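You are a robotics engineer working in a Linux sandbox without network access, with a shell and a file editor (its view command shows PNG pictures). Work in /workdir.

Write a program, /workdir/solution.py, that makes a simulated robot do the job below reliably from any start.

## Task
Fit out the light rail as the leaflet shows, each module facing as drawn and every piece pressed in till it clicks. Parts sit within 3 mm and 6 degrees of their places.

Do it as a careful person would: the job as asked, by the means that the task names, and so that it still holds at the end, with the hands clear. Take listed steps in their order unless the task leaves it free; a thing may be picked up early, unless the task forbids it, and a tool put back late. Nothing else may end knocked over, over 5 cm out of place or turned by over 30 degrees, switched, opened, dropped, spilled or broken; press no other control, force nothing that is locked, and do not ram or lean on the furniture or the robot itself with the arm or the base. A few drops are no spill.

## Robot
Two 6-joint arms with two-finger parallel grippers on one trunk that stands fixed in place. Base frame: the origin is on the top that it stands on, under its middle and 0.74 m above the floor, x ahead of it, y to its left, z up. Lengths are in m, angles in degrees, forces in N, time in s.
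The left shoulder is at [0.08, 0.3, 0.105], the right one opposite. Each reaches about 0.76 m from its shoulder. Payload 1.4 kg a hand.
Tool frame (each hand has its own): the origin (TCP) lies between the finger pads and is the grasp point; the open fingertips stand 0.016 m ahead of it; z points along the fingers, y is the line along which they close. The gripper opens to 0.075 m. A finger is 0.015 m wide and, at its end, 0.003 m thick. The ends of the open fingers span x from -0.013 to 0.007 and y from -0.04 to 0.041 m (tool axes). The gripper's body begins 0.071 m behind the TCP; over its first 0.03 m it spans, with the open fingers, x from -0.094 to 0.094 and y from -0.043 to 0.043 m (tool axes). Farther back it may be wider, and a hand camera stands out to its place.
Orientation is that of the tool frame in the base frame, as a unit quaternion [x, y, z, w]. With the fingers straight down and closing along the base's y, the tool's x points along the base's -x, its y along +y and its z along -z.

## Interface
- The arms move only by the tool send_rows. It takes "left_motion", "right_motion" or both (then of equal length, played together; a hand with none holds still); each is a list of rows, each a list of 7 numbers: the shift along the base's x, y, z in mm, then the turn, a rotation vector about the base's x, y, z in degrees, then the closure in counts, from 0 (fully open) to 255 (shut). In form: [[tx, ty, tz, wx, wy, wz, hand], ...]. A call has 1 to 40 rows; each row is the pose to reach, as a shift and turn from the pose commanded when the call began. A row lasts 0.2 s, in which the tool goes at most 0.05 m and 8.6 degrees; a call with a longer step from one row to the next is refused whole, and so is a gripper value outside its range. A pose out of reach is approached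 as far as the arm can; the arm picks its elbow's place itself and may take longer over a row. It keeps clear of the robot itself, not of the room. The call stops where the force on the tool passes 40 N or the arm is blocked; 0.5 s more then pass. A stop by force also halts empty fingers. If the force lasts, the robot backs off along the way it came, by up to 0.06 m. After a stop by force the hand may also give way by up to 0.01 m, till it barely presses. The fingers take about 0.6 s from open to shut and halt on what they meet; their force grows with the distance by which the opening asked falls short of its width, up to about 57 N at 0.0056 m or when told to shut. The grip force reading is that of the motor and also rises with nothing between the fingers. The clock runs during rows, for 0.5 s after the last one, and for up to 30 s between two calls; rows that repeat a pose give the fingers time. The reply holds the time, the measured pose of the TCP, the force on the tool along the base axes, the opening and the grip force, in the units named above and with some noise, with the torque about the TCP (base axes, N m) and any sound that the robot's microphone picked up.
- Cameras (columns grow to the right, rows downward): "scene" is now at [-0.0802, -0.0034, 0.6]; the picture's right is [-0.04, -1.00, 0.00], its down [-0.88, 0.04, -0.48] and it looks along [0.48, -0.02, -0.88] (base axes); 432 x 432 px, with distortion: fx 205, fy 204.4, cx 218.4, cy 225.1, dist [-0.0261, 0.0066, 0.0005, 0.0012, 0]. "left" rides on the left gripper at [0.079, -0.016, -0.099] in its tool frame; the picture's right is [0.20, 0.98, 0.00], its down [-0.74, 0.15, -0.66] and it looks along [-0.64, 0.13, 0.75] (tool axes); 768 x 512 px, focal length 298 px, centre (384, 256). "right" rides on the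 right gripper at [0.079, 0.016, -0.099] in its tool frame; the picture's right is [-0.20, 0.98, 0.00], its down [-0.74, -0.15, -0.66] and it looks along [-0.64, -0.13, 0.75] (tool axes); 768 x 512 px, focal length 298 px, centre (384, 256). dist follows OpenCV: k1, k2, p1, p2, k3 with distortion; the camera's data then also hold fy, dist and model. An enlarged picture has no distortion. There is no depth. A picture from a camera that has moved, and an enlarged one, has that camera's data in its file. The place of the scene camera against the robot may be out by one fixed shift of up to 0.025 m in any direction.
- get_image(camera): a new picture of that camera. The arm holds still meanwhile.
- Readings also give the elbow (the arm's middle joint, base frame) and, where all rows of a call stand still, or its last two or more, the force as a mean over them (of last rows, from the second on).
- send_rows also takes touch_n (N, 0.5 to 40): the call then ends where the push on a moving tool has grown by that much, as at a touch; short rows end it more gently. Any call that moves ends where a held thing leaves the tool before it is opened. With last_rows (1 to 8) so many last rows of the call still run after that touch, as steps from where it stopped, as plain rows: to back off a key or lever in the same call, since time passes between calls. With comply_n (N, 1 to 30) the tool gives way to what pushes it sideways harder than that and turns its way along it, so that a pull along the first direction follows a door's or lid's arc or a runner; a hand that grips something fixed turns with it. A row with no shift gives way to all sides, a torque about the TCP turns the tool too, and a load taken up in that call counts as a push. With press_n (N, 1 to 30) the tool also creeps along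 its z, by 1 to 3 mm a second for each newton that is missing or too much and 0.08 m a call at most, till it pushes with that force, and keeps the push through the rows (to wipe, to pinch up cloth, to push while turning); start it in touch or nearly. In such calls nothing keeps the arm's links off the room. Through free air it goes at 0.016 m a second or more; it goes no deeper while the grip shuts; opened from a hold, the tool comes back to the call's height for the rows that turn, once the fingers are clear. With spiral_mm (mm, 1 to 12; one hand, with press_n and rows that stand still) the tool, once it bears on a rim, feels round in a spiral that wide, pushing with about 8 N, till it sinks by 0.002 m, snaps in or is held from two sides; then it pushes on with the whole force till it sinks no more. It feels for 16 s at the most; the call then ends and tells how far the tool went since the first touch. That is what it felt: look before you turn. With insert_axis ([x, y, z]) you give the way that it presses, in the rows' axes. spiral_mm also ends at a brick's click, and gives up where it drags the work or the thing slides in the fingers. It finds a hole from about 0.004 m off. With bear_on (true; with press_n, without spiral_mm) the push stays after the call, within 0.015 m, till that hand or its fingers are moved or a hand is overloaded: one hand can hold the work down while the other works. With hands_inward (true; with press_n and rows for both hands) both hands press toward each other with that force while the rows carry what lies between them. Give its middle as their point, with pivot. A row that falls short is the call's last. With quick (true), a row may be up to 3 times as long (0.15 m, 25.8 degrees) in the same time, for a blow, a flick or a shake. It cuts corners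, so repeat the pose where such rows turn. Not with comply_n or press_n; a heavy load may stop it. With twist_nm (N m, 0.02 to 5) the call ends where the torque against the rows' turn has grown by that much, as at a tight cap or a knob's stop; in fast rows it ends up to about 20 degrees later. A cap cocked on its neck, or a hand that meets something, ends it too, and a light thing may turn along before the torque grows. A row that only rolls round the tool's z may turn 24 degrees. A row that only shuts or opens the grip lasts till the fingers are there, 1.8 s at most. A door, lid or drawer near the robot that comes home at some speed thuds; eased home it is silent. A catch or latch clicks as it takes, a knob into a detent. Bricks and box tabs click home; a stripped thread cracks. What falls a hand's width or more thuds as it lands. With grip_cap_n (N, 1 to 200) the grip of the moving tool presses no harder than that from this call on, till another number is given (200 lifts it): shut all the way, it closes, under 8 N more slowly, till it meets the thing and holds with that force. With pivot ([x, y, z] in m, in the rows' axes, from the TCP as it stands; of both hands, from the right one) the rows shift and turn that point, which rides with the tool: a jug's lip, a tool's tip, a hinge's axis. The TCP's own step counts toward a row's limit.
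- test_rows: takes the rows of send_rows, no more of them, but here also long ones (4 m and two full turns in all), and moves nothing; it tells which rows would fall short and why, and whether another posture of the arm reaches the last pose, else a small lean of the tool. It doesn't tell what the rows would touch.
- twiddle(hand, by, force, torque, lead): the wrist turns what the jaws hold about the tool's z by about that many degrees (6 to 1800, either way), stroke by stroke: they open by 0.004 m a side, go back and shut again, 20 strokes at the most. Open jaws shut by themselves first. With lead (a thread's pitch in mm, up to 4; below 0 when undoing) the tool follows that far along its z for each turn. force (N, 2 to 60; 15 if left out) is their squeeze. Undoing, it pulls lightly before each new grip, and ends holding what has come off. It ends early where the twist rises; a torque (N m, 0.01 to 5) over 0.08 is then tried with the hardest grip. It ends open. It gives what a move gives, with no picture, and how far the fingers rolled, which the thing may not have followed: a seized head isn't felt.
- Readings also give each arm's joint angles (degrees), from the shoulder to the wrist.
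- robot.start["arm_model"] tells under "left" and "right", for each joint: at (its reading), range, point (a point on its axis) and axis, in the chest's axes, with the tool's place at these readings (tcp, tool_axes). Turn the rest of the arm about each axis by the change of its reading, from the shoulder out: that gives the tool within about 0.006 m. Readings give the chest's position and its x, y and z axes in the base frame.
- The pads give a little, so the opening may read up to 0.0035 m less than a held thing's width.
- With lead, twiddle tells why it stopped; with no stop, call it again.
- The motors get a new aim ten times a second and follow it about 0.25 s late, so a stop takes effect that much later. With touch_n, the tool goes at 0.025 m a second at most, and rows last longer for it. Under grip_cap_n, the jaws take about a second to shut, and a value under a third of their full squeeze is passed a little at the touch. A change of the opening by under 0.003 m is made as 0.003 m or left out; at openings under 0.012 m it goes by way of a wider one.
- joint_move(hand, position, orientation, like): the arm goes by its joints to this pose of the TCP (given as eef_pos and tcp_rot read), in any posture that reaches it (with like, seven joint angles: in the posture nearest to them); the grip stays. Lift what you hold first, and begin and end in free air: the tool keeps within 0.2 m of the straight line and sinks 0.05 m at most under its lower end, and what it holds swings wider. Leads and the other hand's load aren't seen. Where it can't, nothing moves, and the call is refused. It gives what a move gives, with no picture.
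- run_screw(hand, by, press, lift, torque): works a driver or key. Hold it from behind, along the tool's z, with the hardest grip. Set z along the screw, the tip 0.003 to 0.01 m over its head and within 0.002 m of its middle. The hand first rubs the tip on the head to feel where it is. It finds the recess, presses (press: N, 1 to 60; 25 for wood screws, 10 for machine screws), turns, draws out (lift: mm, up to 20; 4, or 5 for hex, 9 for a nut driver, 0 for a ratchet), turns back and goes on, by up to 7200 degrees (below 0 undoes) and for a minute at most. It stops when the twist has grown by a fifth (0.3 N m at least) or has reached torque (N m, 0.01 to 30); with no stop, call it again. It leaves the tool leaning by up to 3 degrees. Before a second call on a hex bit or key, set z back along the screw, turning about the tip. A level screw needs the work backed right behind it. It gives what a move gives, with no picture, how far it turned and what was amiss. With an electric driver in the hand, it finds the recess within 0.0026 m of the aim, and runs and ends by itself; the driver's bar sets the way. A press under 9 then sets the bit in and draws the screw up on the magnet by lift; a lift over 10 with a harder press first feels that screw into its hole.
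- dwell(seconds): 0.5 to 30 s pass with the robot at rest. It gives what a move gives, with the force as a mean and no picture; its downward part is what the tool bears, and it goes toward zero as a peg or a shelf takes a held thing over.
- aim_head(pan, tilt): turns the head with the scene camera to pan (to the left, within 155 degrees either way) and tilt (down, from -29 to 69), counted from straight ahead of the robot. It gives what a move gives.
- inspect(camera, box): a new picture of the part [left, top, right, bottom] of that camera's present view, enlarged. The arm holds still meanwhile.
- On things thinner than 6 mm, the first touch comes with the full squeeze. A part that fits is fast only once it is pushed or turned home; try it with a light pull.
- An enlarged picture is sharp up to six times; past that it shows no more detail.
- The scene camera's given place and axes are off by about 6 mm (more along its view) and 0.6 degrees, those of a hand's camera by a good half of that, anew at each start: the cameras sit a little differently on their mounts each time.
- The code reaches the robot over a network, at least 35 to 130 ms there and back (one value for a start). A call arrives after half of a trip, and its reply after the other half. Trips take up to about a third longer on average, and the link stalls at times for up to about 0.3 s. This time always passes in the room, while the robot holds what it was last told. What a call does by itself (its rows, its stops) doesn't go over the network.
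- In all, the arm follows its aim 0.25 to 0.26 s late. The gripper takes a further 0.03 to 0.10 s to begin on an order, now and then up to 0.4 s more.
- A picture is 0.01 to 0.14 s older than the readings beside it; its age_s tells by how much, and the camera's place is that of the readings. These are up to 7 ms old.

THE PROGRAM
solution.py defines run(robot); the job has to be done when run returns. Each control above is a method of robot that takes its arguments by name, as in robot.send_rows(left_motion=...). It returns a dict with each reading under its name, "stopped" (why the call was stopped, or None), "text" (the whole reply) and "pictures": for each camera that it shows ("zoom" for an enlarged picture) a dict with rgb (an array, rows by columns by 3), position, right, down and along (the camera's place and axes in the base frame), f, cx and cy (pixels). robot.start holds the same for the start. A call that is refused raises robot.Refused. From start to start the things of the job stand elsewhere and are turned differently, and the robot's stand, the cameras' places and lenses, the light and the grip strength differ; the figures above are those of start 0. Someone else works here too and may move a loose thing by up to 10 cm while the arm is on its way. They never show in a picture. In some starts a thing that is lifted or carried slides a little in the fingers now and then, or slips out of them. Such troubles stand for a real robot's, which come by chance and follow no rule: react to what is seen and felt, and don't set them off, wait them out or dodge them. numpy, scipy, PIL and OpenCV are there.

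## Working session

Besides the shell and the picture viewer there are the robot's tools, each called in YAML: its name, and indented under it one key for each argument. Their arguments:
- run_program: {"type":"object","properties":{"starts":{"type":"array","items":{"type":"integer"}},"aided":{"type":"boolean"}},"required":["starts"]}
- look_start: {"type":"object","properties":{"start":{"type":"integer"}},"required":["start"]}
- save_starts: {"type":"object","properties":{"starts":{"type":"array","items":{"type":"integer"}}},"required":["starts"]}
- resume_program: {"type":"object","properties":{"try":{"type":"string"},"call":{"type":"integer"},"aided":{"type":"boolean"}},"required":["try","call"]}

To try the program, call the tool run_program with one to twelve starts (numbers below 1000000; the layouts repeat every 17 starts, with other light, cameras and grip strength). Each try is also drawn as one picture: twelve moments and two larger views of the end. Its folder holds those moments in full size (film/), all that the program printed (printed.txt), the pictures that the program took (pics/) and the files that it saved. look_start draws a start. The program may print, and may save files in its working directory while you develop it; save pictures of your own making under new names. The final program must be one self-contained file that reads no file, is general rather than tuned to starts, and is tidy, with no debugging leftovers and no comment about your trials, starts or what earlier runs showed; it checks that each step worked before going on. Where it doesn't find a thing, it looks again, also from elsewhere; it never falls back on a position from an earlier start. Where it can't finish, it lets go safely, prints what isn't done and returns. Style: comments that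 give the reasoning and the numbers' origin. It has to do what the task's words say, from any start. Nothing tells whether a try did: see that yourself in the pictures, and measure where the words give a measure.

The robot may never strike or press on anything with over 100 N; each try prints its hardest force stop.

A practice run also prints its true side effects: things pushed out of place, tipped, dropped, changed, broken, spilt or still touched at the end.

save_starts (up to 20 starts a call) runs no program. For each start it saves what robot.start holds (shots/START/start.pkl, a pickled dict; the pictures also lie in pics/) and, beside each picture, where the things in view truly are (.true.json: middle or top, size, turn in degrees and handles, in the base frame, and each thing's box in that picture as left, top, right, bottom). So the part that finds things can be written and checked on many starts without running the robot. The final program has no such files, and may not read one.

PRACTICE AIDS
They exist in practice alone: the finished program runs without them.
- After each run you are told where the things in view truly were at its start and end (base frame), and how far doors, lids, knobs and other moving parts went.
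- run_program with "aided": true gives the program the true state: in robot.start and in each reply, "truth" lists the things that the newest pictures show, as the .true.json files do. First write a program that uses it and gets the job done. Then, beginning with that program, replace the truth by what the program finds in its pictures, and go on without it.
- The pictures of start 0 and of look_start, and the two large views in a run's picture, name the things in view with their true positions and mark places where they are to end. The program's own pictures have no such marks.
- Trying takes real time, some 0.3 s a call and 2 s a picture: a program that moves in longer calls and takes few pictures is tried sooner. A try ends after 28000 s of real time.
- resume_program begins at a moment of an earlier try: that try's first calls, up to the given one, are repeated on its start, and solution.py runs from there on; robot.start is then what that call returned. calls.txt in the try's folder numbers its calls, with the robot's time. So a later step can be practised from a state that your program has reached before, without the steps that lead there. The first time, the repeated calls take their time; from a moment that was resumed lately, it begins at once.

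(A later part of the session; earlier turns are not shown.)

```bash
cd /workdir && cat src/h_room.py src/i_plan.py
```

```text
# ------------------------------------------------------------------ keeping clear

def box_distance(P, T, half):
    beyond = abs(apply(inv(T), P)) - half
    return norm(np.maximum(beyond, 0)) + np.minimum(beyond.max(-1), 0)


def ball_distance(some, others):
    P, Q = some[..., :3], np.swapaxes(others[..., :3], -1, -2)
    squares = (P ** 2).sum(-1)[..., None] - 2 * P @ Q + (Q ** 2).sum(-2)[..., None, :]
    return (np.sqrt(abs(squares)) - others[..., None, :, 3]).min(-1, initial=1)


def padded_hand(side, opening):
    """With a margin: 1.5 mm for the fingers, 4 mm for the bulk, whose place is less well known."""
    fingers, bulk = hand_balls(side, opening)
    return np.vstack([bulk + [0, 0, 0, 0.004], fingers + [0, 0, 0, 0.0015]])


class Room:
    """All that one arm has to keep clear of while the other is parked, but for some things."""

    def __init__(self, world, arm, *but):
        self.side, self.bench = arm.side, world.bench
        self.boxes = world.boxes(*but) + [foot_plate(side) for side in SIDE]
        other = world.other(arm)
        self.balls = np.vstack([TRUNK_BALLS + [0, 0, 0, 0.005],
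                                arm_balls(other.side, other.parked, FULL_OPENING) + [0, 0, 0, 0.015]])

    def clearance(self, q, opening, load=None, bench=True):
        """Metres to spare in each posture of a stack. A load is given as balls in the tool's frame."""
        frames, hand = arm_frames(self.side, q), padded_hand(self.side, opening)
        hand = placed(frames[-1], hand if load is None else np.vstack([hand, load]))
        links = [placed(T, some + [0, 0, 0, 0.002]) for T, some in zip(frames, LINK_BALLS)]
        body = np.concatenate([hand, *links], 1)
        points = body[..., :3].reshape(-1, 3)
        near = points[:, 2] + (0 if bench else 1)
        for T, half in self.boxes:
            k = norm(points - T[:3, 3]) < norm(half) + 0.09
            near[k] = np.minimum(near[k], box_distance(points[k], T, half))
        others = self.balls[(abs(self.balls[:, :3] - np.clip(self.balls[:, :3], points.min(0), points.max(0)))
                             < 0.12).all(1)]
        near = np.minimum(near.reshape(body.shape[:2]), ball_distance(body, others))
        foot = np.broadcast_to(foot_balls(self.side), (len(q), 3, 4))
        own = ball_distance(hand, np.concatenate([links[0][:, ::2], foot], 1)) - hand[..., 3]
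        return np.minimum((near - body[..., 3]).min(1), own.min(1))

    def route(self, start, goal, opening, load=None):
        """Corners of a way in joint space, or None. Either end may first draw up toward the parked
        posture. The way should be short and keep 30 mm clear, since a moving arm cuts corners;
        a load should stay over the bench."""
        def drawn_up(q):
            return [q + share * [0, 1, 1, 1, 1, 0] * (PARKED - q) for share in np.array([0, 0.15, 0.3, 0.6, 1])[:, None]]

        def leg(a, b):
            q = np.linspace(a, b, 2 + int(abs(b - a).max() / 2.5))
            spare = self.clearance(q, opening, load)
            risk = 10 * ramp(spare, 0.03, 0) ** 2
            if load is not None:
                risk += 10 * (1 - np.nan_to_num(on_grid(self.bench, forward(self.side, q)[:, :3, 3])))
            return abs(b - a).max() * (1 + risk.mean()) if spare.min() > least else np.inf

        least = min(0.004, self.clearance(np.array([start, goal]), opening, load).min() - 0.002)
        firsts, lasts = drawn_up(start), drawn_up(goal)
        draw = np.random.default_rng(0)
        for _ in range(6):
            firsts = [(cost, q) for q in firsts if (cost := leg(start, q)) < np.inf][:8]
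            lasts = [(cost, q) for q in lasts if (cost := leg(q, goal)) < np.inf][:8]
            ways = [(a + b + leg(p, q), [p, q, goal]) for a, p in firsts for b, q in lasts]
            cost, corners = min(ways, key=lambda way: way[0], default=(np.inf, None))
            if cost < np.inf:
                return corners
            # Round the trunk or the leaflet, other corners are needed.
            firsts, lasts = (np.clip(drawn_up(q)[1] + [25, 15, 15, 20, 15, 25] * draw.normal(size=(30, 6)),
                                     LOWEST + 5, HIGHEST - 5) for q in (start, goal))
        return None
# ------------------------------------------------------------------ choosing grasps
# The wrist rolls only 118 degrees each way, the hand can tilt only so far before it meets the
# bench, and each arm reaches only part of it. So a part may have to be put down and taken anew:
# to turn it, to stand it up, to fetch it nearer or to pass it to the other arm.

PAD = 0.008           # the middle of the pads, ahead of the TCP
INSET = 0.005         # how far inside a part's edge that middle goes: the tips then clear the rail
SPARE = 0.016         # opening beyond a part's width
SEAT_SPARE = 0.008    # the same for letting go in the rail, beside which others may lie
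HOVER = 0.05


class Grasps:
    """All the ways to take a part: the tool's poses in its frame, and the widths held. If the part
    is in a hand, that grasp comes last."""

    def __init__(self, part):
        poses = []
        for k in range(3 if part.is_cap else 2):          # never across a module's button
            u, v, across = np.eye(3)[[k - 2, k - 1, k]]
            for out in (a * u + b * v for a in (-1, 0, 1) for b in (-1, 0, 1) if a or b):
                for tilt in range(-50, 51, 5):
                    z = turn(k, tilt) @ unit(-out)
                    poses += [pose(np.c_[np.cross(y, z), y, z], out * (part.half - INSET) - PAD * z)
                              for y in (across, -across)]
        if isinstance(part.spot, Hold):
            poses.append(inv(part.spot.in_tool()))
        self.poses = np.array(poses)
        across, pads = abs(self.poses[:, :3, 1]).round(), apply(self.poses, [PAD * Z])[:, 0]
        self.widths = 2 * across @ part.half
        self.openings = np.minimum(self.widths + SPARE, FULL_OPENING)
        # A corner is a poorer hold than the middle of an edge, and can't be pressed straight in.
        corner = (abs(pads) > part.half / 2).sum(1) > 1
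        self.costs = 0.4 * corner + 0.2 * (1 - across[:, 1])
        self.seats = (across[:, 1] == 1) & ~corner & (pads[:, 2] > 0) & (-self.poses[:, 2, 2] > np.cos(np.radians(38)))


def hover(T, straight_up=False):
    """The pose from which a tool pose is approached: half way between above and behind it."""
    way = Z if straight_up else unit(Z - T[..., :3, 2])
    return pose(T[..., :3, :3], T[..., :3, 3] + HOVER * way)


def tightness(spare):
    return np.where(spare > 0, 1.5 * ramp(spare, 0.01, 0) ** 2, np.inf)


def bench_costs(T):
    """What speaks against these tool poses anywhere on the bench: tilt, and nearness to its top."""
    hand = placed(T, padded_hand("left", 0.05))
    spare = np.where(abs(T[:, 2, 1]) < 0.6, (hand[..., 2] - hand[..., 3]).min(-1), 0)
    return tightness(spare - 0.002) + np.arccos(np.clip(-T[:, 2, 2], -1, 1)) ** 2


def reach_costs(side, T, least, straight_up=False):
    left = np.minimum(slack(inverse(side, T)), slack(inverse(side, hover(T, straight_up))))
    return np.where(left > least, ramp(left, 22, 0) ** 2, np.inf)


class Move:
    """One carry: an arm takes the part by a grasp and brings it to its seat or to a pose."""

    def __init__(self, planner, column, goal, seats, cost):
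        a, g = divmod(column, len(planner.grasps.poses))
        self.part, self.arm = planner.part, planner.world.arms[a]
        self.grasp, self.width = planner.grasps.poses[g], planner.grasps.widths[g]
        self.opening, self.goal, self.seats, self.cost = planner.grasps.openings[g], goal, seats, cost


class Planner:
    """Costs are tables with a row for each arm and a column for each grasp."""

    def __init__(self, world, part, *ignored):
        self.world, self.part, self.grasps = world, part, Grasps(part)
        self.rooms = [Room(world, arm, part, *ignored) for arm in world.arms]

    def checked(self, T, least, allowed=True, seated=False):
        """The costs of having the tool at the poses T, one for each grasp, with all that is near.
        Every joint has to stay so many degrees from its limits."""
        table = np.tile(np.where(allowed, bench_costs(T), np.inf), (2, 1))
        openings = self.grasps.widths + SEAT_SPARE if seated else self.grasps.openings
        for costs, room in zip(table, self.rooms):
            k = costs < np.inf
            costs[k] += reach_costs(room.side, T[k], least, seated)
            for opening in set(openings):
                k = (costs < np.inf) & (openings == opening)
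                if k.any():
                    low, high = T[k], hover(T[k], seated)
                    q = inverse(room.side, np.vstack([low, low + (high - low) / 3, high]))
                    costs[k] += tightness(room.clearance(q, opening, bench=False).reshape(3, -1).min(0))
        return table

    def seat_costs(self):
        """A cap goes in either way round."""
        seat = self.world.rail.spot.T @ self.part.seat()
        self.seats = np.array([seat, seat @ pose(turn(2, 180))][:1 + self.part.is_cap])
        return np.array([self.checked(seat @ self.grasps.poses, 5, self.grasps.seats, True)
                         for seat in self.seats])

    def set_down(self, face):
        """For each grasp, the part's pose when it is let go to lie on this face, and the cost of
        its lean. Where the hand would meet the bench, the part stands on an edge and tips over
        by half the angle at most from which it would fall the other way."""
        part, G = self.part, self.grasps.poses
        poses, costs = np.tile(part.resting(face, 0, 0, 0), (len(G), 1, 1)), np.full(len(G), np.inf)
        axis, leans = G[:, :3, 1] @ face.T, np.full(len(G), np.inf)
        tipping = np.degrees(np.arctan2(abs(np.cross(axis, Z) @ face) @ part.half, abs(face[2]) @ part.half))
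        for lean in (24, -24, 16, -16, 8, -8, 0):
            R = Rotation.from_rotvec(lean * axis, degrees=True).as_matrix() @ face
            T = pose(R, np.outer(part.lowest(R), Z))
            cost = bench_costs(T @ G) + (abs(lean) / 16)
            k = (cost < costs) & (abs(axis[:, 2]) < 0.1) & (abs(lean) <= tipping / 2)
            poses[k], costs[k], leans[k] = T[k], cost[k], abs(lean) / 16
        return poses, costs, leans

    def free_spots(self):
        points = GRID[::12, ::12].reshape(-1, 3)
        points = points[on_grid(smoothed(self.world.bench, 0.14), points) > 0.95]
        reach = np.array([norm(points - arm_foot(side)) for side in SIDE]).min(0)
        points = points[(reach > 0.17) & (reach < 0.52) & (norm(points) > 0.13)]
        for T, half in self.rooms[0].boxes:
            points = points[box_distance(points + 0.02 * Z, T, half) > 0.055]
        return points

    def take_costs(self):
        spot = self.part.spot
        if isinstance(spot, Hold):
            table = np.full((2, len(self.grasps.poses)), np.inf)
            table[self.world.arms.index(spot.arm), -1] = 0
            return table
        table = self.checked(spot.T @ self.grasps.poses, 1.5) + self.grasps.costs
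        for arm, tool in self.part.failures:
            off = gap(tool, spot.T @ self.grasps.poses)
            table[self.world.arms.index(arm)] += 2 * (norm(off[:, :3]) < 0.02) * ramp(norm(off[:, 3:]), 0.5, 0)
        return table

    def plan(self):
        """The first move of the cheapest way to the part's seat, or None."""
        take, seating = self.take_costs(), self.seat_costs()
        direct = (take + seating).reshape(len(seating), -1)
        if direct.min() > 3.5 and take.min() < np.inf and seating.min() < np.inf:
            move = self.by_way_of_bench(take, seating.min(0))
            if move and move.cost < direct.min():
                return move
        seat, column = np.unravel_index(np.argmin(direct), direct.shape)
        return Move(self, column, self.seats[seat], True, direct.min()) if direct.min() < np.inf else None

    def by_way_of_bench(self, take, seating):
        """Value iteration over the free spots. They are first costed by reach alone; only those on
        the best way are checked against what is near, until that way holds up."""
        part, grasps, points = self.part, self.grasps, self.free_spots()
        if not len(points):
            return None
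        up = part.spot.T[2, :3]
        faces = [face for face in (UPRIGHT, *ON_END, *ON_SIDE, OVERTURNED)
                 if face is UPRIGHT or face[2] @ up > 0.4 or (up[2] < -0.4 and face[2, 2] == 0)]
        spots = flat(points[:, :1], points[:, 1:2], np.arange(0, 360, 30)).reshape(-1, 1, 4, 4)
        stations, puts, takes = [], [], []
        for face in faces:
            leaning, costs, leans = self.set_down(face)
            stations += [(spot[0], leaning, leans) for spot in spots]
            put = np.full((len(spots), 2, len(costs)), np.inf, np.float32)
            k = np.flatnonzero(costs < np.inf)
            for a, side in enumerate(SIDE):
                near = np.flatnonzero(norm(spots[:, 0, :3, 3] - arm_foot(side)) < 0.58)
                put[near[:, None], a, k] = costs[k] + reach_costs(side, spots[near] @ (leaning @ grasps.poses)[k], 7)
            puts.append(put + 2.3)
            takes.append(put + np.where(leans == 0, grasps.costs + 0.3, np.inf))
        puts, takes, verified = np.vstack(puts), np.vstack(takes), set()
        useful = ((takes < np.inf).any(0) | (take < np.inf)).ravel()
        puts, takes = (table.reshape(len(stations), -1)[:, useful] for table in (puts, takes))
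        take, columns = take.ravel()[useful], np.flatnonzero(useful)
        for _ in range(150):
            holding, lying_costs = [seating.ravel()[useful]], []
            for _ in range(4):
                lying_costs.append((takes + holding[-1]).min(1))
                holding.append((puts + lying_costs[-1][:, None]).min(0))
                if min((take + costs).min() for costs in holding[1:]) < 3 * len(holding):
                    break
            stops = 1 + np.argmin([(take + costs).min() for costs in holding[1:]])
            first = g = np.argmin(take + holding[stops])
            cost, way = take[g] + holding[stops][g], []
            if cost == np.inf:
                return None
            for n in reversed(range(stops)):
                way.append(np.argmin(puts[:, g] + lying_costs[n]))
                g = np.argmin(takes[way[-1]] + holding[n])
            if verified.issuperset(way):
                spot, leaning, _ = stations[way[0]]
                trace(2, "way", stops, len(verified), round(cost, 1))
                return Move(self, columns[first], spot @ leaning[columns[first] % len(leaning)], False, cost)
            for s in set(way) - verified:
                spot, leaning, leans = stations[s]
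                put = self.checked(spot @ leaning @ grasps.poses, 7, leans < np.inf) + leans
                puts[s] = put.ravel()[useful] + 2
                takes[s] = (put + np.where(leans == 0, grasps.costs, np.inf)).ravel()[useful]
                verified.add(s)
        return None
```

```bash
cd /workdir && cat src/k_world.py
```

```text
# ------------------------------------------------------------------ the world

class World:
    """The robot, the things, and what is known of where they are."""

    def __init__(self, robot):
        self.link, self.estimate = Link(robot), Estimate()
        self.head = Head(self.link, self.estimate)
        self.arms = [Arm(self.link, self.estimate, side) for side in SIDE]
        self.parts = [Part(*entry) for entry in BUILD]
        self.rail, self.leaflet = Rail(self.parts), Leaflet()
        self.bench = None

    def other(self, arm):
        return self.arms[arm is self.arms[0]]

    def where(self, thing):
        if thing in self.rail.fitted():
            return self.rail.spot.T @ thing.in_rail
        return thing.spot.T if thing.spot else None

    def boxes(self, *but):
        return [box for thing in (*self.parts, self.rail, self.leaflet)
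                if thing not in but and self.where(thing) is not None
                for box in thing.boxes(self.where(thing))]

    def held(self, arm):
        return next((part for part in self.parts if isinstance(part.spot, Hold) and part.spot.arm is arm), None)

    def missing(self):
        return [part for part in self.parts if self.where(part) is None]

    # -------------------------------------------------------------- moving about

    def go(self, arm, q):
        """Takes an arm to these joint angles by a clear way, with the other arm out of it."""
        if abs(q - arm.q).max() < 2:
            return
        if abs(q - arm.parked).max() > 0:
            self.park(self.other(arm))
        part = self.held(arm)
        load = part.balls(part.spot.in_tool()) if part else None
        corners = Room(self, arm, part).route(arm.q, q, arm.opening, load)
        if corners is None:
            raise Setback(f"the {arm.side} arm has no clear way")
        arm.travel(corners)

    def park(self, *arms):
        for arm in arms:
            self.go(arm, arm.parked)

    def viewpoint(self, point, distance, facing=Z, arms=None):
        """The arm and the joint angles for a good view of a point on a face that looks this way,
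        from that distance or as near as can be, and the cost of the view."""
        draw, best = np.random.default_rng(0), (None, None, np.inf)
        ways = unit(draw.normal(size=(6000, 3)) + facing + 0.7 * Z)
        ways = ways[(ways[:, 2] > 0.3) & (ways @ facing > 0.35)]
        far = distance * np.exp(draw.uniform(0, 1.2, len(ways)))
        right = unit(np.cross(ways, draw.normal(size=ways.shape)))
        # The fingers fill the lower half of the picture, so the point goes in the upper one.
        cameras = (pose(np.stack([right, np.cross(right, ways), -ways], -1), point + far[:, None] * ways)
                   @ pose(turn(0, -20)))
        hiding = [box for box in self.boxes() if box_distance(point, *box) > 0.002]
        for arm in arms or self.arms:
            q = inverse(arm.side, cameras @ inv(arm.mount))
            costs = 2 * np.log(far / distance) - np.log(ways @ facing) + abs(q - arm.q).max(1) / 300
            costs += 0.5 * (abs(self.other(arm).q - self.other(arm).parked).max() > 2)
            k = np.flatnonzero(slack(q) > 4)
            k = k[np.argsort(costs[k])[:150]]
            if len(k):
                room = Room(self, arm)
                k = k[room.clearance(q[k], arm.opening) > 0.025]
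            for n in k:
                sight_line = np.c_[line(point, cameras[n, :3, 3], 30), np.zeros(30)]
                near = point + 0.012 * CORNERS * [1, 1, 0.3] + 0.008 * facing
                if (costs[n] < best[2] and not behind(near, cameras[n, :3, 3], hiding).any() and
                        ball_distance(sight_line, np.vstack([room.balls, foot_balls(arm.side)])).min() > 0.01):
                    best = arm, q[n], costs[n]
        return best

    def view(self, *target, **options):
        """A hand's picture of a point, or None."""
        arm, q, _ = self.viewpoint(*target, **options)
        if arm:
            self.go(arm, q)
            return self.look(arm)

    # -------------------------------------------------------------- looking

    def masked(self, picture):
        """Blanks out the robot, with a margin for what is still unknown of the camera's place."""
        shift_doubt = self.estimate.cover[self.head.shift_errors, self.head.shift_errors].max() ** 0.5
        margin = 0.004 + shift_doubt * (picture.camera is self.head)
        picture.hide_balls(TRUNK_BALLS, margin)
        for arm in self.arms:
            body = arm_balls(arm.side, arm.q, arm.opening)
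            picture.hide_balls(body[(norm(body[:, :3] - picture.eye) > 0.21) | (picture.camera is not arm)], margin)
            T, half = foot_plate(arm.side)
            picture.fill_box(picture.hidden, T, half + [margin, margin, 0])
        if self.rail.spot:
            T, half = self.rail.boxes(self.rail.spot.T)[0]
            for x in np.linspace(-0.9, 0.9, 10) * half[0]:
                picture.fill_box(picture.rail, T @ shift(x), half * [0.1, 1, 1] + 0.002)
        return picture

    def look(self, arm):
        return self.masked(arm.look())

    def sweep(self):
        return [self.masked(picture) for picture in self.head.sweep()]

    def sight(self, picture, thing, **options):
        hiding = self.boxes(thing, *self.rail.fitted() if thing is self.rail else ())
        return sight(self.estimate, picture, thing, thing.spot, hiding, **options)

    def refind(self, part, near):
        """Searches for a part: round where it was last, then all over the bench."""
        def views():
            self.park(*self.arms)
            yield [self.masked(self.head.look_at(near, 0.2))]
            picture = self.view(near * [1, 1, 0], 0.25)
            yield [picture] if picture else []
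            self.park(*self.arms)
            pictures = self.sweep()
            yield pictures
            yield from self.lookouts(pictures)

        for pictures in views():
            self.find_parts(pictures, fallen=True)
            if part.spot:
                return
        raise Setback("it can't be found")

    def lookouts(self, pictures):
        """Yields views from high up, first those that show the most of what the pictures don't.
        The hands stay above the leaflet's top, so these are safe before anything is known."""
        points = GRID[::4, ::4][(self.bench * (REACH < 0.75))[::4, ::4] > 0] + 0.015 * Z
        choices = [(arm, arm.parked + [swing * SIDE[arm.side], 0, 0, 0, 0, roll])
                   for arm in self.arms for swing in range(-140, 61, 40) for roll in (-100, 0, 100)]
        choices = [(arm, q) for arm, q in choices if Room(self, arm).clearance(q[None], FULL_OPENING) > 0.01]
        unseen, near = np.ones(len(points)), 0.004 * CORNERS[::2] / 0.2

        def shown(arm, q):
            camera = forward(arm.side, q) @ arm.mount
            x, y, z = apply(inv(camera), points).T
            clear = (abs(x) < 1.1 * z) & (y < 0) & (y > -0.75 * z) & ~behind(points, camera[:3, 3], self.boxes())
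            return (clear * unseen / np.maximum(z, 0.4) ** 2).sum()

        for _ in range(10):
            for picture in pictures:
                unseen *= np.where(np.isfinite(picture.read("bench", points[:, None] + near)).all(1)
                                   & ~behind(points, picture.eye, self.leaflet.boxes(self.leaflet.spot.T) if self.leaflet.spot else []), 0.1, 1)
            arm, q = choices.pop(np.argmax([shown(*choice) for choice in choices]))
            self.go(arm, q)
            pictures = [self.look(arm)]
            yield pictures

    def survey(self):
        """Finds the leaflet, the rail and the parts."""
        # The arms hide other parts of the bench once they are up. They rise within their own
        # planes and draw back as they do, so they meet nothing.
        pictures = self.sweep()
        for arm in self.arms:
            arm.travel([np.r_[arm.q[0], arm.parked[1:]], arm.parked])
        pictures += self.sweep()
        self.bench = bench_map(pictures)
        for views in itertools.chain([pictures], self.lookouts(pictures)):
            if not self.leaflet.spot:
                self.find_leaflet(views)
            if not self.rail.spot:
                self.find_rail(views)
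            if self.leaflet.spot and self.rail.spot:
                break
        if not self.rail.spot:
            raise Setback("the rail can't be found")
        for picture in pictures if self.leaflet.spot else []:
            self.sight(picture, self.leaflet, frame=Leaflet.board)
        self.find_parts(pictures)
        self.calibrate()
        for views in self.lookouts(pictures) if self.missing() else []:
            self.find_parts(views)
            if not self.missing():
                break
        self.find_arrow()

    def find_leaflet(self, pictures):
        T = guess_leaflet(pictures)
        if T is not None:
            self.leaflet.spot = Spot(self.estimate, flat(*T[:2, 3], heading(T[:3, 0])), 25, 4)

    def find_rail(self, pictures):
        T = guess_rail(pictures, self.rail, self.boxes())
        if T is None:
            return
        self.rail.spot = Spot(self.estimate, flat(*T[:2, 3], heading(T[:3, 0])), 50, 3)
        shown = [likeness(picture, visible_edges(self.rail, T, picture, self.boxes(self.rail)), T[None])[1][0]
                 for picture in pictures]
        best = pictures[np.argmax(shown)]
        if not self.sight(best, self.rail, guess=T, cover=variance([4, 3, 4], [1, 0.7, 0.7])):
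            self.rail.spot = None

    def calibrate(self):
        """Each hand looks at the rail from high up, which shows its joints' errors, and then at the
        leaflet if the arm's links come near that."""
        for arm in self.arms:
            high = np.array([arm.parked + [swing * SIDE[arm.side], 0, 0, 0, 0, roll]
                             for swing in range(-130, 31, 10) for roll in range(-105, 106, 15)])
            high = high[Room(self, arm).clearance(high, FULL_OPENING) > 0.015]
            eyes = inv(forward(arm.side, high) @ arm.mount)
            targets = [(self.rail, np.eye(4), line(-0.21 * X, 0.21 * X, 15))] * 2
            if self.leaflet.spot and norm(self.leaflet.spot.T[:3, 3] - arm_foot(arm.side)) < 0.45:
                targets += [(self.leaflet, Leaflet.board, self.leaflet.edges(None).table()["at"])] * 2
            tried = np.zeros(len(high))
            for thing, frame, points in targets:
                x, y, z = apply(eyes, apply(thing.spot.T, points)).T
                shown = ((abs(x) < 1.1 * z) & (y < -0.05 * z) & (y > -0.75 * z)) / np.maximum(z, 0.3)
                q = high[np.argmax(shown.sum(0) * (1 - tried))]
                tried = np.maximum(tried, ramp(abs(high - q).max(1), 100, 0) * 0.7)
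                self.go(arm, q)
                good = self.sight(self.look(arm), thing, frame=frame)
                trace(2 if good else 1, "calibrate", arm.side, thing.name, q, good, list(self.estimate.x[arm.joint_errors].round(1)))

    def find_arrow(self):
        """Turns the rail's frame so that the yellow arrow is where that frame has it. The bare wall
        mirrors the blue bench, so the label is the only warm patch on it."""
        label = np.array([(x, LABEL[0, 1], z) for x in np.linspace(*LABEL[:, 0], 9) for z in (0.005, 0.008, 0.011)])
        warmth = {}
        for distance in (0.2, 0.13, 0.3):
            for way in (0, 180):
                T = self.rail.spot.T @ pose(turn(2, way))
                picture = self.view(apply(T, LABEL.mean(0)), distance, -T[:3, 1])
                if picture and self.sight(picture, self.rail, frame=pose(t=turn(2, way) @ LABEL.mean(0))):
                    P = apply(self.rail.spot.T @ pose(turn(2, way)), label)
                    close = self.masked(picture.camera.look_at(P.mean(0), 0.04))
                    values = close.read("warm", P)[~behind(P, close.eye, self.boxes(self.rail))]
                    if np.isfinite(values).sum() > 12:
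                        warmth[way] = np.nanmean(values)
                trace(1, "arrow", warmth)
                if max(warmth.values(), default=0) > 0.6:
                    break
            if max(warmth.values(), default=0) > 0.4 or (len(warmth) == 1 and min(warmth.values()) < 0.1):
                break
        if not warmth:
            raise Setback("the rail's arrow can't be seen")
        if warmth.get(180, 0.25) > warmth.get(0, 0.25):
            self.rail.spot.first = self.rail.spot.first @ pose(turn(2, 180))

    def find_parts(self, pictures, fallen=False):
        """Looks closely at patches that may be missing parts. The white, grey and dark ones can be
        taken for each other at a glance, so they come last and the best matches are taken first."""
        for picture in pictures:
            picture.T = picture.model(self.estimate.x)
        closer = []
        for neutral in (False, True):
            parts = [part for part in self.missing() if (part.colour in ("white", "grey", "dark")) == neutral]
            matches = []
            for part in {part.colour: part for part in parts}.values():
                patches = [patch for patch in blobs(pictures, part, self.boxes()) if on_grid(self.bench, patch[0][None])[0] > 0]
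                for point, picture, value in patches[:4]:
                    if value < 0.5 * patches[0][2]:
                        break
                    close = next((close for at, close in closer if norm(at - point) < 0.02), None)
                    if close is None:
                        close = self.masked(picture.camera.look_at(point, 0.07))
                        closer.append((point, close))
                    faces = part.faces()[:None if fallen else 1]
                    matches.append((*match_part(close, part, faces, point, self.boxes()), close, part.colour))
            trace(2, "matches", [(round(m[0], 2), m[3], m[1] is not None and m[1][:2, 3].round(2).tolist()) for m in matches])
            for quality, T, close, colour in sorted(matches, key=lambda match: -match[0]):
                part = next((part for part in self.missing() if part.colour == colour), None)
                if part and quality > 0.3 and min(box_distance(T[:3, 3], *box) for box in self.boxes()) > 0.005:
                    part.spot, part.top_known = Spot(self.estimate, T), not part.is_cap
                    if not self.sight(close, part, cover=variance(3, 3)):
                        part.spot = None
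```

```bash
cd /workdir && cat src/l_job.py exp_common.py exp.py rp.py dev.py ed.py tq.py
```

```text
# ------------------------------------------------------------------ the job

ATTEMPTS = 14                 # carries and setbacks for one part; a cap needs up to four carries


class Job:
    def __init__(self, world):
        self.world = world

    def fit(self, part):
        """Works on a part till it is in the rail, and tells whether it is."""
        for _ in range(ATTEMPTS):
            try:
                self.advance(part)
            except Setback as setback:
                print(f"{part.name}: {setback}")
                self.recover()
            if part.in_rail is not None:
                return True
        return False

    def advance(self, part):
        """One carry: of the part, of one that is in its way, or of what is still in a hand."""
        world = self.world
        held = next(filter(None, map(world.held, world.arms)), None)
        if not held:
            if not part.spot:
                world.refind(part, part.last_seen)
            if not part.top_known:
                self.find_top(part)
            move = self.choose(part)
            trace(1, "PLAN", move.part.name, move.arm.side, move.seats, round(move.cost, 1), "tilt", tilt(move.part.spot.T @ move.grasp), tilt(move.goal @ move.grasp))
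            self.take(move)
            held = move.part
        move = (held is part and Planner(world, held).plan()) or self.aside(held)
        trace(1, "HELD", move.seats, round(move.cost, 1), move.goal[:3, 3] * 1000, tilt(move.goal @ move.grasp))
        if move.seats:
            self.insert(move)
        else:
            self.put_down(move)

    def choose(self, part):
        """The next move for a part; or for a loose one, if the way is much easier without that."""
        world = self.world
        move = Planner(world, part).plan()
        if move:
            return move
        seat = (world.rail.spot.T @ part.seat())[:3, 3]
        loose = [other for other in world.parts if other.spot and other is not part]
        loose.sort(key=lambda other: min(norm(other.spot.T[:3, 3] - at) for at in (seat, part.spot.T[:3, 3])))
        for others in ([*loose[:1]], loose[1:2], loose[:2], loose[:3]):
            if others and Planner(world, part, *others).plan():
                return self.aside(others[0])
        raise Setback("no grasp leads to its seat")

    def aside(self, part):
        """A move to a free spot of the bench, from which the part can be taken well."""
        planner = Planner(self.world, part)
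        move = planner.by_way_of_bench(planner.take_costs(), np.zeros((2, len(planner.grasps.poses))))
        if not move:
            raise Setback(f"the {part.name} can't be moved aside")
        return move

    def lose(self, part):
        part.last_seen, part.spot = part.spot.T[:3, 3], None

    def confirm(self, arm, part):
        """Looks whether a loose part lies as expected. If not, it is sought in the same picture."""
        picture = self.world.look(arm)
        if not self.world.sight(picture, part):
            self.lose(part)
            self.world.find_parts([picture], fallen=True)
            raise Setback(f"the {part.name} isn't where it was")
        return picture

    def take(self, move):
        world, arm, part = self.world, move.arm, move.part
        part.failures.append((arm, part.spot.T @ move.grasp))       # till it has worked
        arm.grip(move.opening)
        world.go(arm, inverse(arm.side, hover(part.spot.T @ move.grasp)))
        world.estimate.loosen(part.spot.index, spread(1, 1)[part.spot.free])
        self.confirm(arm, part)
        target = part.spot.T @ move.grasp
        arm.glide(target + (hover(target) - target) / 2)
        self.confirm(arm, part)
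        for tolerance in (0.0013, 0.0015, 0.002, 0.003):
            arm.glide(part.spot.T @ move.grasp)
            world.sight(world.look(arm), part)
            miss = (arm.tool - part.spot.T @ move.grasp)[:3, 3]
            trace(1, "take", miss * 1000)
            if norm(miss * [0.6, 0.6, 1]) < tolerance:
                break
        else:
            raise Setback("the fingers don't get round it")
        arm.grip(0)
        trace(1, "grip", arm.opening, arm.reading("grasp_force"))
        # The pads give, so the opening reads a little less than the width.
        if not -0.004 < arm.opening - move.width < 0.002:
            arm.grip(move.opening)
            raise Setback("the fingers didn't close on it")
        part.spot = Hold(arm, inv(arm.tool) @ part.spot.T)
        arm.withdraw(hover(arm.tool))
        self.check_hold(arm, part)
        part.failures.pop()

    def check_hold(self, arm, part):
        """Sees how the part sits in the fingers, and gives the picture."""
        picture = self.world.look(arm)
        before = part.spot.in_tool()  #DEV
        for mm, degrees in ((0.15, 0.3), (3, 6), (7, 20)):
            part.spot.may_have_slid(mm, degrees)
            if self.world.sight(picture, part, least=15):
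                trace(1 if norm(gap(before, part.spot.in_tool())[:3]) > 0.0005 else 2, "hold", mm, gap(before, part.spot.in_tool()))
                return picture
        raise Setback("it isn't seen in the fingers")

    def put_down(self, move):
        world, arm, part = self.world, move.arm, move.part
        world.go(arm, inverse(arm.side, hover(move.goal @ move.grasp)))
        self.check_hold(arm, part)
        goal = move.goal @ inv(part.spot.in_tool())
        arm.glide(shift(z=0.006) @ goal)
        # The bench's height is known to some 3 mm; so much too low presses with 3 N at the most.
        arm.glide(shift(z=-0.003) @ goal, mm=3, learn=False)
        trace(1, "put", gap(pose(t=goal[:3, 3]), pose(t=arm.tool[:3, 3])))
        arm.relax()
        T = part.laid_flat(part.spot.T)
        arm.grip(move.opening)
        part.spot = Spot(world.estimate, T, 4, 4)
        arm.withdraw(hover(arm.tool))
        self.confirm(arm, part)

    def insert(self, move):
        world, arm, part = self.world, move.arm, move.part
        seat = inv(world.rail.spot.T) @ move.goal

        def above(height):
            return shift(z=height) @ world.rail.spot.T @ seat @ inv(part.spot.in_tool())

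        def miss():
            """Looks how far the part is from its seat."""
            picture = self.check_hold(arm, part)
            if not world.sight(picture, world.rail, frame=part.seat()):
                raise Setback("the rail isn't seen")
            off = gap(world.rail.spot.T @ seat, part.spot.T)
            trace(1, "miss", off)
            return off

        world.go(arm, inverse(arm.side, above(HOVER)))
        miss()
        for _ in range(3):
            arm.glide(above(0.036))
            if norm(miss()[:2]) < 0.002:
                break
        arm.glide(above(0.0115))
        # The slot takes a part that is up to 1.4 mm off.
        for tolerance in np.linspace(0.0007, 0.0013, 7):
            off = miss()
            if max(abs(off[0]) + part.half[1] * abs(off[5]), abs(off[1]) + part.half[0] * abs(off[5])) < tolerance:
                break
            arm.poise(above(0.0115))
        middle = part.spot.in_tool()[:3, 3]
        heights = [0.0108, 0.01, 0.009, 0.008, 0.007, 0.006, 0.005, 0.004, 0.004, 0.004]
        arm.bear([above(h) for h in heights], middle, [0] * 7 + [2, 5, 5])
        off = miss()
        if off[2] > 0.0075 or abs(off[0]) > 0.0012:
            raise Setback("it didn't enter its slot")
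        # The force grows slowly, so that the part snaps in with no more than it needs.
        arm.clicked = False
        with contextlib.suppress(Setback):
            for force in (12, 16, 20, 24, 28, 32, 36):
                arm.bear([above(0.003)] * 4, middle, force + np.array([-3, -2, -1, 0]))
                trace(1, "press", force, arm.clicked, arm.reading("ft_force"), gap(world.rail.spot.T @ seat, part.spot.T))
                if arm.clicked:
                    break
        arm.relax()
        if miss()[2] > 0.0015:
            raise Setback("it didn't snap in")
        arm.grip(move.width + SEAT_SPARE)
        part.spot, part.in_rail = None, seat
        arm.withdraw(hover(arm.tool, True))

    def recover(self):
        """Brings each hand clear of the things, and notes what it has lost."""
        for arm in self.world.arms:
            part = self.world.held(arm)
            if part and arm.opening < 2 * part.half.min() - 0.005:
                self.lose(part)
            if arm.tool[2, 3] < 0.065:
                arm.relax()
                arm.withdraw(hover(arm.tool, True))
import pickle, time, atexit
np.set_printoptions(precision=2,suppress=True,linewidth=200)
def fmt(x): return '[%s | %s]'%(' '.join('%.2f'%v for v in x[:3]*1000),' '.join('%.2f'%v for v in np.degrees(x[3:])))
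LEVEL=1;CALLS=[0]
def trace(level,*a):
    if level>LEVEL: return
    print(*[fmt(x) if isinstance(x,np.ndarray) and x.shape==(6,) and abs(x).max()<0.8 else x for x in a])
class Recorder:
    """dev only: records all replies for offline replay"""
    def __init__(s,robot):
        s.robot=robot;s.start=robot.start;s.Refused=robot.Refused;s.n=0
        s.f=None if type(robot).__name__=='Fake' else open('replay.pkl','wb');s.put('start',{},robot.start)
    def put(s,name,args,reply):
        if not s.f: return
        r=dict(reply)
        if isinstance(r.get('pictures'),dict):
            r['pictures']={k:{**v,'rgb':cv2.imencode('.png',v['rgb'],[cv2.IMWRITE_PNG_COMPRESSION,1])[1]} for k,v in r['pictures'].items()}
        pickle.dump((name,args,r),s.f);s.f.flush()
    def __getattr__(s,name):
        def f(**a):
            try: r=getattr(s.robot,name)(**a)
            except s.Refused as e:
                s.put(name,a,{'refused':str(e)});raise
            s.n+=1;CALLS[0]=s.n;s.put(name,a,r);return r
        return f
import sys,types,os
def tilt(T): return round(np.degrees(np.arccos(-T[2,2].clip(-1,1)))*-np.sign(T[2,0]))
def checkpoint(w,tag):
    m=sys.modules.setdefault('sol',types.ModuleType('sol'))
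    for k,v in list(globals().items()):
        if isinstance(v,type) and v.__module__ in (World.__module__,'sol'): v.__module__='sol';setattr(m,k,v)
    if w is None: return
    r=w.link.robot;w.link.robot=None
    if type(r.robot).__name__!='Fake': pickle.dump(w,open('ck_%d.pkl'%r.n,'wb'))
    w.link.robot=r;print('== %s call %d clock %.0f real %.0f'%(tag,r.n,w.link.readings['clock'],time.time()-T0))
def layout_truth(robot):
    tr=pickle.load(open('/workdir/truths.pkl','rb'))
    return min(tr.values(),key=lambda t:sum(min(norm(np.subtract(a['centre'],b['centre'])) for b in t) for a in robot.start['truth']))
NR=[0]
def find_top(self,part):
    w=self.world
    t=min([t for t in w.link.truths if 'cap' in t['name']],key=lambda t:norm(part.spot.T[:2,3]-t['centre'][:2]))
    if part.spot.T[:3,2]@turn(2,t['yaw']+180)[:,0]<0: part.spot.first=part.spot.first@pose(turn(1,180))
    part.top_known=True
    for way in (0,180):
        T=part.spot.T@pose(turn(1,way))
        p=w.view(apply(T,part.half*Z),0.14,T[:3,2])
        if p and w.sight(p,part):
            z=w.masked(p.camera.look_at(part.spot.T[:3,3],0.035))
            NR[0]+=1
            if type(w.link.robot.robot).__name__!='Fake': pickle.dump((z.rgb.astype(np.uint8),z.f,z.centre,z.T,part.spot.T@pose(turn(1,way)),way==0),open('rib_%d.pkl'%NR[0],'wb'))
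Job.find_top=find_top
def run(robot):
    global T0,OUT
    OUT=sys.stdout
    if type(robot).__name__!='Fake': sys.stdout=open('log.txt','w',buffering=1)
    T0=time.time();checkpoint(None,'')
    cfg=open('/workdir/resume.txt').read().split() if os.path.exists('/workdir/resume.txt') else []
    if cfg:
        w=pickle.load(open(cfg[0],'rb'));w.link.robot=Recorder(robot);w.link.robot.n=int(cfg[0].split('_')[-1][:-4])
    else:
        w=World(Recorder(robot));w.link.truths=layout_truth(robot)
        w.survey();checkpoint(w,'survey')
    go_on(w)
def go_on(w):
    job=Job(w)
    for part in w.parts:
        if part.in_rail is None:
            ok=job.fit(part);checkpoint(w,part.name+' '+str(ok))
            if not ok: break
    w.park(*w.arms)
    summary(w)
def summary(w):
    import collections
    sys.stdout=OUT
    print('DONE' if all(p.in_rail is not None for p in w.parts) else 'NOT DONE',dict(collections.Counter(SETBACKS)),'real',round(time.time()-T0))
SETBACKS=[]
_i=Setback.__init__
def _init(s,m): _i(s,m);SETBACKS.append(m[:45]);print('  @call',CALLS[0])
Setback.__init__=_init
# replay: python rp.py RUNDIR CKPT|- out call1,call2.. [crop x0 y0 x1 y1] ; draws all known things on those pictures
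exec(open('/workdir/dev.py').read())
src=open('/workdir/exp.py').read();exec(src)
LEVEL=int(os.environ.get('L',0))
d,ck,out,calls=sys.argv[1:5];calls=list(map(int,calls.split(',')));crop=list(map(int,sys.argv[5:9]))
OUT=sys.stdout;T0=time.time();checkpoint(None,'')
fake=Fake(d,max(calls)+1);ims={}
old=World.sight
def s(self,picture,thing,**o):
    r=old(self,picture,thing,**o)
    if fake.k in calls:
        im=bgr(picture);k=3 if crop else 1
        im=cv2.resize(im,None,fx=k,fy=k,interpolation=cv2.INTER_CUBIC)
        for t in (*self.parts,self.rail,self.leaflet):
            if t.spot:
                e=visible_edges(t,t.spot.T,picture,self.boxes(t,*self.rail.fitted() if t is self.rail else ()))
                if len(e['at']):
                    for u in picture.pixels(apply(t.spot.T,e['at'])): cv2.circle(im,tuple(((u+.5)*k-.5).round().astype(int).tolist()),1,(0,255,0) if t is self.rail else (255,0,255),-1)
        if crop: im=im[crop[1]*k:crop[3]*k,crop[0]*k:crop[2]*k]
        ims[fake.k]=im
    return r
World.sight=s
try:
    if ck!='-':
        w=pickle.load(open(f'{d}/ck_{ck}.pkl' if '/' not in ck else ck,'rb'));w.link.robot=Recorder(fake);w.link.robot.n=int(ck.split("_")[-1].split(".")[0]);fake.k=(int(ck)-int(os.environ.get('O',0))) if '/' not in ck else 0
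        go_on(w)
    else: run(fake)
except Diverged as e: print('diverged',e)
fs=[]
for i,im in ims.items(): cv2.imwrite(f'/tmp/{i}.png',im);fs.append(f'/tmp/{i}.png')
if fs: os.system('python /workdir/montage.py /workdir/v/%s.png %d %s '%(out,min(len(fs),int(os.environ.get('C',2))),os.environ.get('S',0.8))+' '.join(fs))
# offline helpers
import glob,pickle,sys,time,json,os
from montage import montage
for _f in sorted(glob.glob('/workdir/src/[a-z]_*.py')): exec(compile(open(_f).read(),_f,'exec'))
np.set_printoptions(precision=4,suppress=True,linewidth=170)
def bgr(p): return np.ascontiguousarray(p.rgb[...,::-1].clip(0,255).astype(np.uint8))
def draw(im,p,thing,T,blockers=[],col=(0,255,0),r=1):
    e=visible_edges(thing,T,p,blockers)
    for u in p.pixels(apply(T,e['at'])): cv2.circle(im,tuple(u.round().astype(int).tolist()),r,col,-1)
    return im
exec(open('/workdir/exp_common.py').read())
def _fmt(x): return '[%s | %s]'%(' '.join('%.2f'%v for v in x[:3]*1000),' '.join('%.2f'%v for v in np.degrees(x[3:])))

def load_replay(d):
    out=[]
    with open(d+'/replay.pkl','rb') as f:
        while True:
            try: out.append(pickle.load(f))
            except Exception: break
    return out
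def decoded(r):
    r=dict(r)
    if isinstance(r.get('pictures'),dict): r['pictures']={k:{**v,'rgb':cv2.imdecode(v['rgb'],1)} for k,v in r['pictures'].items()}
    return r
class Diverged(BaseException): pass
class Fake:
    fake=1
    class Refused(Exception): pass
    def __init__(s,d,stop=None): s.log=load_replay(d);s.start=decoded(s.log[0][2]);s.k=0;s.stop=stop
    def __getattr__(s,name):
        def f(**a):
            s.k+=1
            if s.k>=len(s.log) or s.log[s.k][0]!=name or s.k==s.stop: raise Diverged('call %d %s'%(s.k,name))
            if 'refused' in s.log[s.k][2]: raise s.Refused(s.log[s.k][2]['refused'])
            return decoded(s.log[s.k][2])
        return f

import re
def truth(k):
    """start truth of layout k (dict name -> list of things)"""
    return pickle.load(open('/workdir/truths.pkl','rb'))[k%17]

def survey_data(k,hands=True):
    """replays the recorded survey of layout k: world, head tiles, hand pictures"""
    d=glob.glob(f'/workdir/runs/0[12][90]_start{k+17}')[0]
    w=World(Fake(d));H=[]
    for a in w.arms: a.send(a.steps([[a.q[0],-8,68,85,0,0],[50*SIDE[a.side],-8,68,85,0,0]]))
    P=[w.masked(p) for p in w.head.sweep()]
    def views():
        for a in w.arms:
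            s=SIDE[a.side]
            for sw,ro in ((90,90),(45,90),(0,90),(-45,90),(-45,0),(0,0),(45,0),(45,-90),(0,-90),(50,0)):
                a.send(a.steps([[sw*s,-8,68,85,0,ro*s]]))
                if sw!=50: yield a,w.masked(a.look(),a)
    return w,P,views()

def true_world(k,seed=0):
    """a world filled from the truth of layout k"""
    w,P,V=survey_data(k);R,L,bench,_=pickle.load(open('/workdir/lay.pkl','rb'))[k]
    tr=truth(k);tl=[t for t in tr if 'leaf' in t['name']]
    w.leaflet.spot=Spot(w.estimate,flat(*tl[0]['centre'][:2],tl[0]['yaw']) if tl else L)
    w.rail.spot=Spot(w.estimate,R@pose(turn(2,0 if k in (0,1,7) else 180)))
    w.bench=(smoothed(ramp(bench,0.3,0.7),0.1)>0.4).astype(np.float32)
    caps=[t for t in tr if 'cap' in t['name']]
    for part in w.parts:
        t=caps.pop() if part.is_cap else [t for t in tr if t['name'].split()[0]==part.name.split()[0]][0]
        part.spot=Spot(w.estimate,part.resting(ON_END[0],*t['centre'][:2],t['yaw']) if part.is_cap else part.resting(UPRIGHT,*t['centre'][:2],t['yaw']))
    return w
def sub(f,a,b,n=1):
    f=f if '/' in f or f.endswith('.py') else [x for x in __import__('glob').glob('/workdir/src/%s_*.py'%f)][0]
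    s=open(f).read()
    assert s.count(a)>=1,(f,a)
    if n==1: assert s.count(a)==1,(f,a,s.count(a))
    open(f,'w').write(s.replace(a,b))
def between(f,a,b,new):
    f=[x for x in __import__('glob').glob('/workdir/src/%s_*.py'%f)][0]
    s=open(f).read()
    assert s.count(a)==1,(f,a,s.count(a))
    i=s.index(a);j=s.index(b,i+1) if b else len(s)
    open(f,'w').write(s[:i]+new+s[j:])
exec(open('/workdir/dev.py').read())
log=load_replay(sys.argv[1]);side=sys.argv[2];a,b=map(int,sys.argv[3:5])
def rp(r): return pose(Rotation.from_quat(r[side+'_tcp_rot']).as_matrix(),r[side+'_eef_pos'])
aim=rp(log[0][2]);np.set_printoptions(precision=2,suppress=True,linewidth=200)
for k,(n,args,r) in enumerate(log):
    if n=='send_rows' and side+'_motion' in args:
        row=np.array(args[side+'_motion'][-1]);aim=pose(Rotation.from_rotvec(row[3:6],degrees=True).as_matrix()@aim[:3,:3],aim[:3,3]+row[:3]/1000)
        if r['stopped']: aim=rp(r)
        if a<=k<=b: print(k,len(args[side+'_motion']),'cmd-read q',inverse(side,aim)-inverse(side,rp(r)),'dxyz',(aim-rp(r))[:3,3]*1000,'z %.1f'%(rp(r)[2,3]*1000),'F',r[side+'_ft_force'],r['stopped'] or '', inverse(side,rp(r)).round(1)[1:4],r[side+'_joint angles'][1:5],'short' in r['text'])
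```

```bash
cd /workdir && cp -r src bak/src_1945 && ls runs | tr '\n' ' ' && cat fitmodel.py collect.py && ls runs/025_start36 | head -30 && du -sh runs && df -h . | tail -1
```

```text
002_start1 003_start6 004_start6 005_start12 006_start12 007_start12 008_start12 009_start12 010_start12 011_start12 012_start12 013_start12 014_start12 015_start12 016_start12 017_start17 017_start18 017_start19 017_start20 017_start21 017_start22 017_start23 017_start24 017_start25 018_start26 018_start27 018_start28 018_start29 018_start30 018_start31 018_start32 018_start33 019_start17 019_start18 019_start19 019_start20 019_start21 019_start22 019_start23 019_start24 019_start25 020_start26 020_start27 020_start28 020_start29 020_start30 020_start31 020_start32 020_start33 021_start17 021_start27 021_start31 022_start12 023_start12 024_start12 025_start34 025_start36 025_start37 025_start39 exec(open('/workdir/dev.py').read())
from scipy.optimize import least_squares
np.set_printoptions(precision=2,suppress=True,linewidth=200)
MASS=[(0,1.4,[0,0,.13]),(1,1.0,[.12,0,.055]),(2,.45,[.03,0,-.04]),(3,.4,[0,0,-.03]),(4,.7,[-.04,0,-.1])]
def torques(side,q,load=0):
    def V(q):
        F=arm_frames(side,q);return 9.81*(sum(m*apply(F[k],[p])[:,0,2] for k,m,p in MASS)+load*F[4][:,2,3])
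    return np.array([-(V(q+0.01*e)-V(q))/np.radians(0.01) for e in np.eye(6)]).T
def fit(d,side,feats,verbose=True):
    D=[x for x in pickle.load(open(d+'/sights.pkl','rb')) if x['side']==side and (x['name']=='rail' or x['first'])]
    if len(D)<8: return
    tr=truth(int(d.split('start')[1]))
    q=np.array([x['q'] for x in D]);seen=np.array([x['seen']@x['frame'] for x in D]);fr=np.array([x['frame'] for x in D]);way=np.array([x['way'] for x in D])
    Ts=[]
    for x in D:
        T=x['T']
        if x['name']!='rail':
            t=min([t for t in tr if 'leaf' not in t['name']],key=lambda t:norm(T[:2,3]-t['centre'][:2]));T=T.copy();T[:2,3]=t['centre'][:2]
        else: T=[y for y in D if y['name']=='rail'][-1]['T']
        if x['name']=='rail' and x['T'][:3,0]@T[:3,0]<0: T=T@pose(turn(2,180))
        Ts.append(T)
    Ts=np.array(Ts);israil=np.array([x['name']=='rail' for x in D]);names=sorted({x['name'] for x in D});ni=np.array([names.index(x['name']) for x in D])
    tau=torques(side,q,0.06*np.array([x['held'] for x in D]))
    W=np.array([np.linalg.cholesky(np.linalg.inv(x['cover']+variance(0.5,0.15))).T for x in D])
    groups=dict(off=[2,2,2,3,3,4],mount=list(spread(2.2,.3)),things=[v for n in names for v in ([.02,.02,.001,.05] if n=='rail' else [.0004,.0004,.0002,.03])],flex=[.5]*6,base=list(spread(6,.5)),back=[.3]*6,gback=[.3]*6,gain=[.02]*6,tcp=list(spread(4,.5)))
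    use=['off','mount','things']+feats;sig=np.concatenate([groups[g] for g in use]);idx=np.cumsum([0]+[len(groups[g]) for g in use])
    def parts(z): x=z*sig;p={g:np.zeros(len(groups[g])) for g in groups};p.update({g:x[idx[i]:idx[i+1]] for i,g in enumerate(use)});return p
    def raw(z):
        p=parts(z);qq=q+p['off']+p['flex']*tau+p['back']*way+p['gback']*np.tanh(tau/0.15)+p['gain']*(q-q.mean(0))
        F=pose(t=arm_foot(side));cam=F@nudge(p['base'])@inv(F)@forward(side,qq)@D[0]['mount']@nudge(p['mount'])
        th=p['things'].reshape(-1,4)[ni];T=Ts.copy();T[:,:3,:3]=turn(2,np.degrees(th[:,3]))@T[:,:3,:3];T[:,:3,3]+=th[:,:3]
        return gap(inv(cam)@T@fr,seen)
    r=least_squares(lambda z:np.r_[np.einsum('nij,nj->ni',W,raw(z)).ravel(),z],np.zeros(len(sig)),loss='soft_l1',f_scale=3)
    e=raw(r.x);p=parts(r.x)
    print(d[-7:],side,len(D),feats,'cost %.0f'%r.cost,'rms mm %.2f deg %.2f max %.1f'%(np.sqrt((e[:,:3]**2).sum(1).mean())*1000,np.degrees(np.sqrt(np.median((e[:,3:]**2).sum(1)))),norm(e[:,:3]).max()*1000),*[(g,(p[g]*(np.r_[[1000]*3,[57.3]*3] if g=='base' else 1)).round(2).tolist()) for g in feats] if verbose else '')
    return D,e,p
if __name__=='__main__':
  for d in sys.argv[1:]:
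    for side in SIDE:
        for f in ([],['flex'],['base'],['back'],['gback'],['gain'],['flex','base'],['flex','base','back','gback','gain']): fit(d,side,f)
# collects hand sightings from a replay: python collect.py RUNDIR
exec(open('/workdir/dev.py').read())
exec(open('/workdir/exp.py').read())
d=sys.argv[1];LEVEL=0;OUT=sys.stdout
fake=Fake(d);data=[];cur={};first={}
oldu=Estimate.update
def upd(s,model,index,seen,cover):
    r=oldu(s,model,index,seen,cover);cur['m']=(seen,cover,r);return r
Estimate.update=upd
olds=Arm.send
def send(s,path):
    q0=s.q.copy();olds(s,path);q=np.vstack([q0,path,s.q])
    # last direction of each joint
    if not hasattr(s,'way'): s.way=np.zeros(6)
    dq=s.q-q0;s.way=np.clip(s.way+dq/0.3,-1,1)
Arm.send=send
old=World.sight
def sg(self,picture,thing,**o):
    cur.clear();r=old(self,picture,thing,**o)
    a=picture.camera
    if r and isinstance(a,Arm) and not isinstance(thing.spot,Hold) and thing is not self.leaflet:
        first.setdefault(thing.name,thing.spot)
        data.append(dict(call=fake.k,side=a.side,q=inverse(a.side,a.read_pose,True),mount=a.mount,seen=cur['m'][0]@inv(o.get('frame',np.eye(4))),frame=o.get('frame',np.eye(4)),cover=cur['m'][1],name=thing.name,spot=tuple(thing.spot.index),first=first[thing.name] is thing.spot,T=thing.spot.T,held=self.held(a) is not None,way=a.way.copy(),err=self.estimate.x[a.joint_errors].copy(),F=a.reading('ft_force')))
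    return r
World.sight=sg
try: run(fake)
except Diverged as e: print(e)
pickle.dump(data,open(d+'/sights.pkl','wb'));print(d,len(data))
calls.txt
ck_106.pkl
ck_132.pkl
ck_179.pkl
ck_78.pkl
film
film.png
pics
printed.txt
replay.pkl
sights.pkl
solution.py
2.0G	runs
/dev/vda        252G  3.5G   78G   5% /
```

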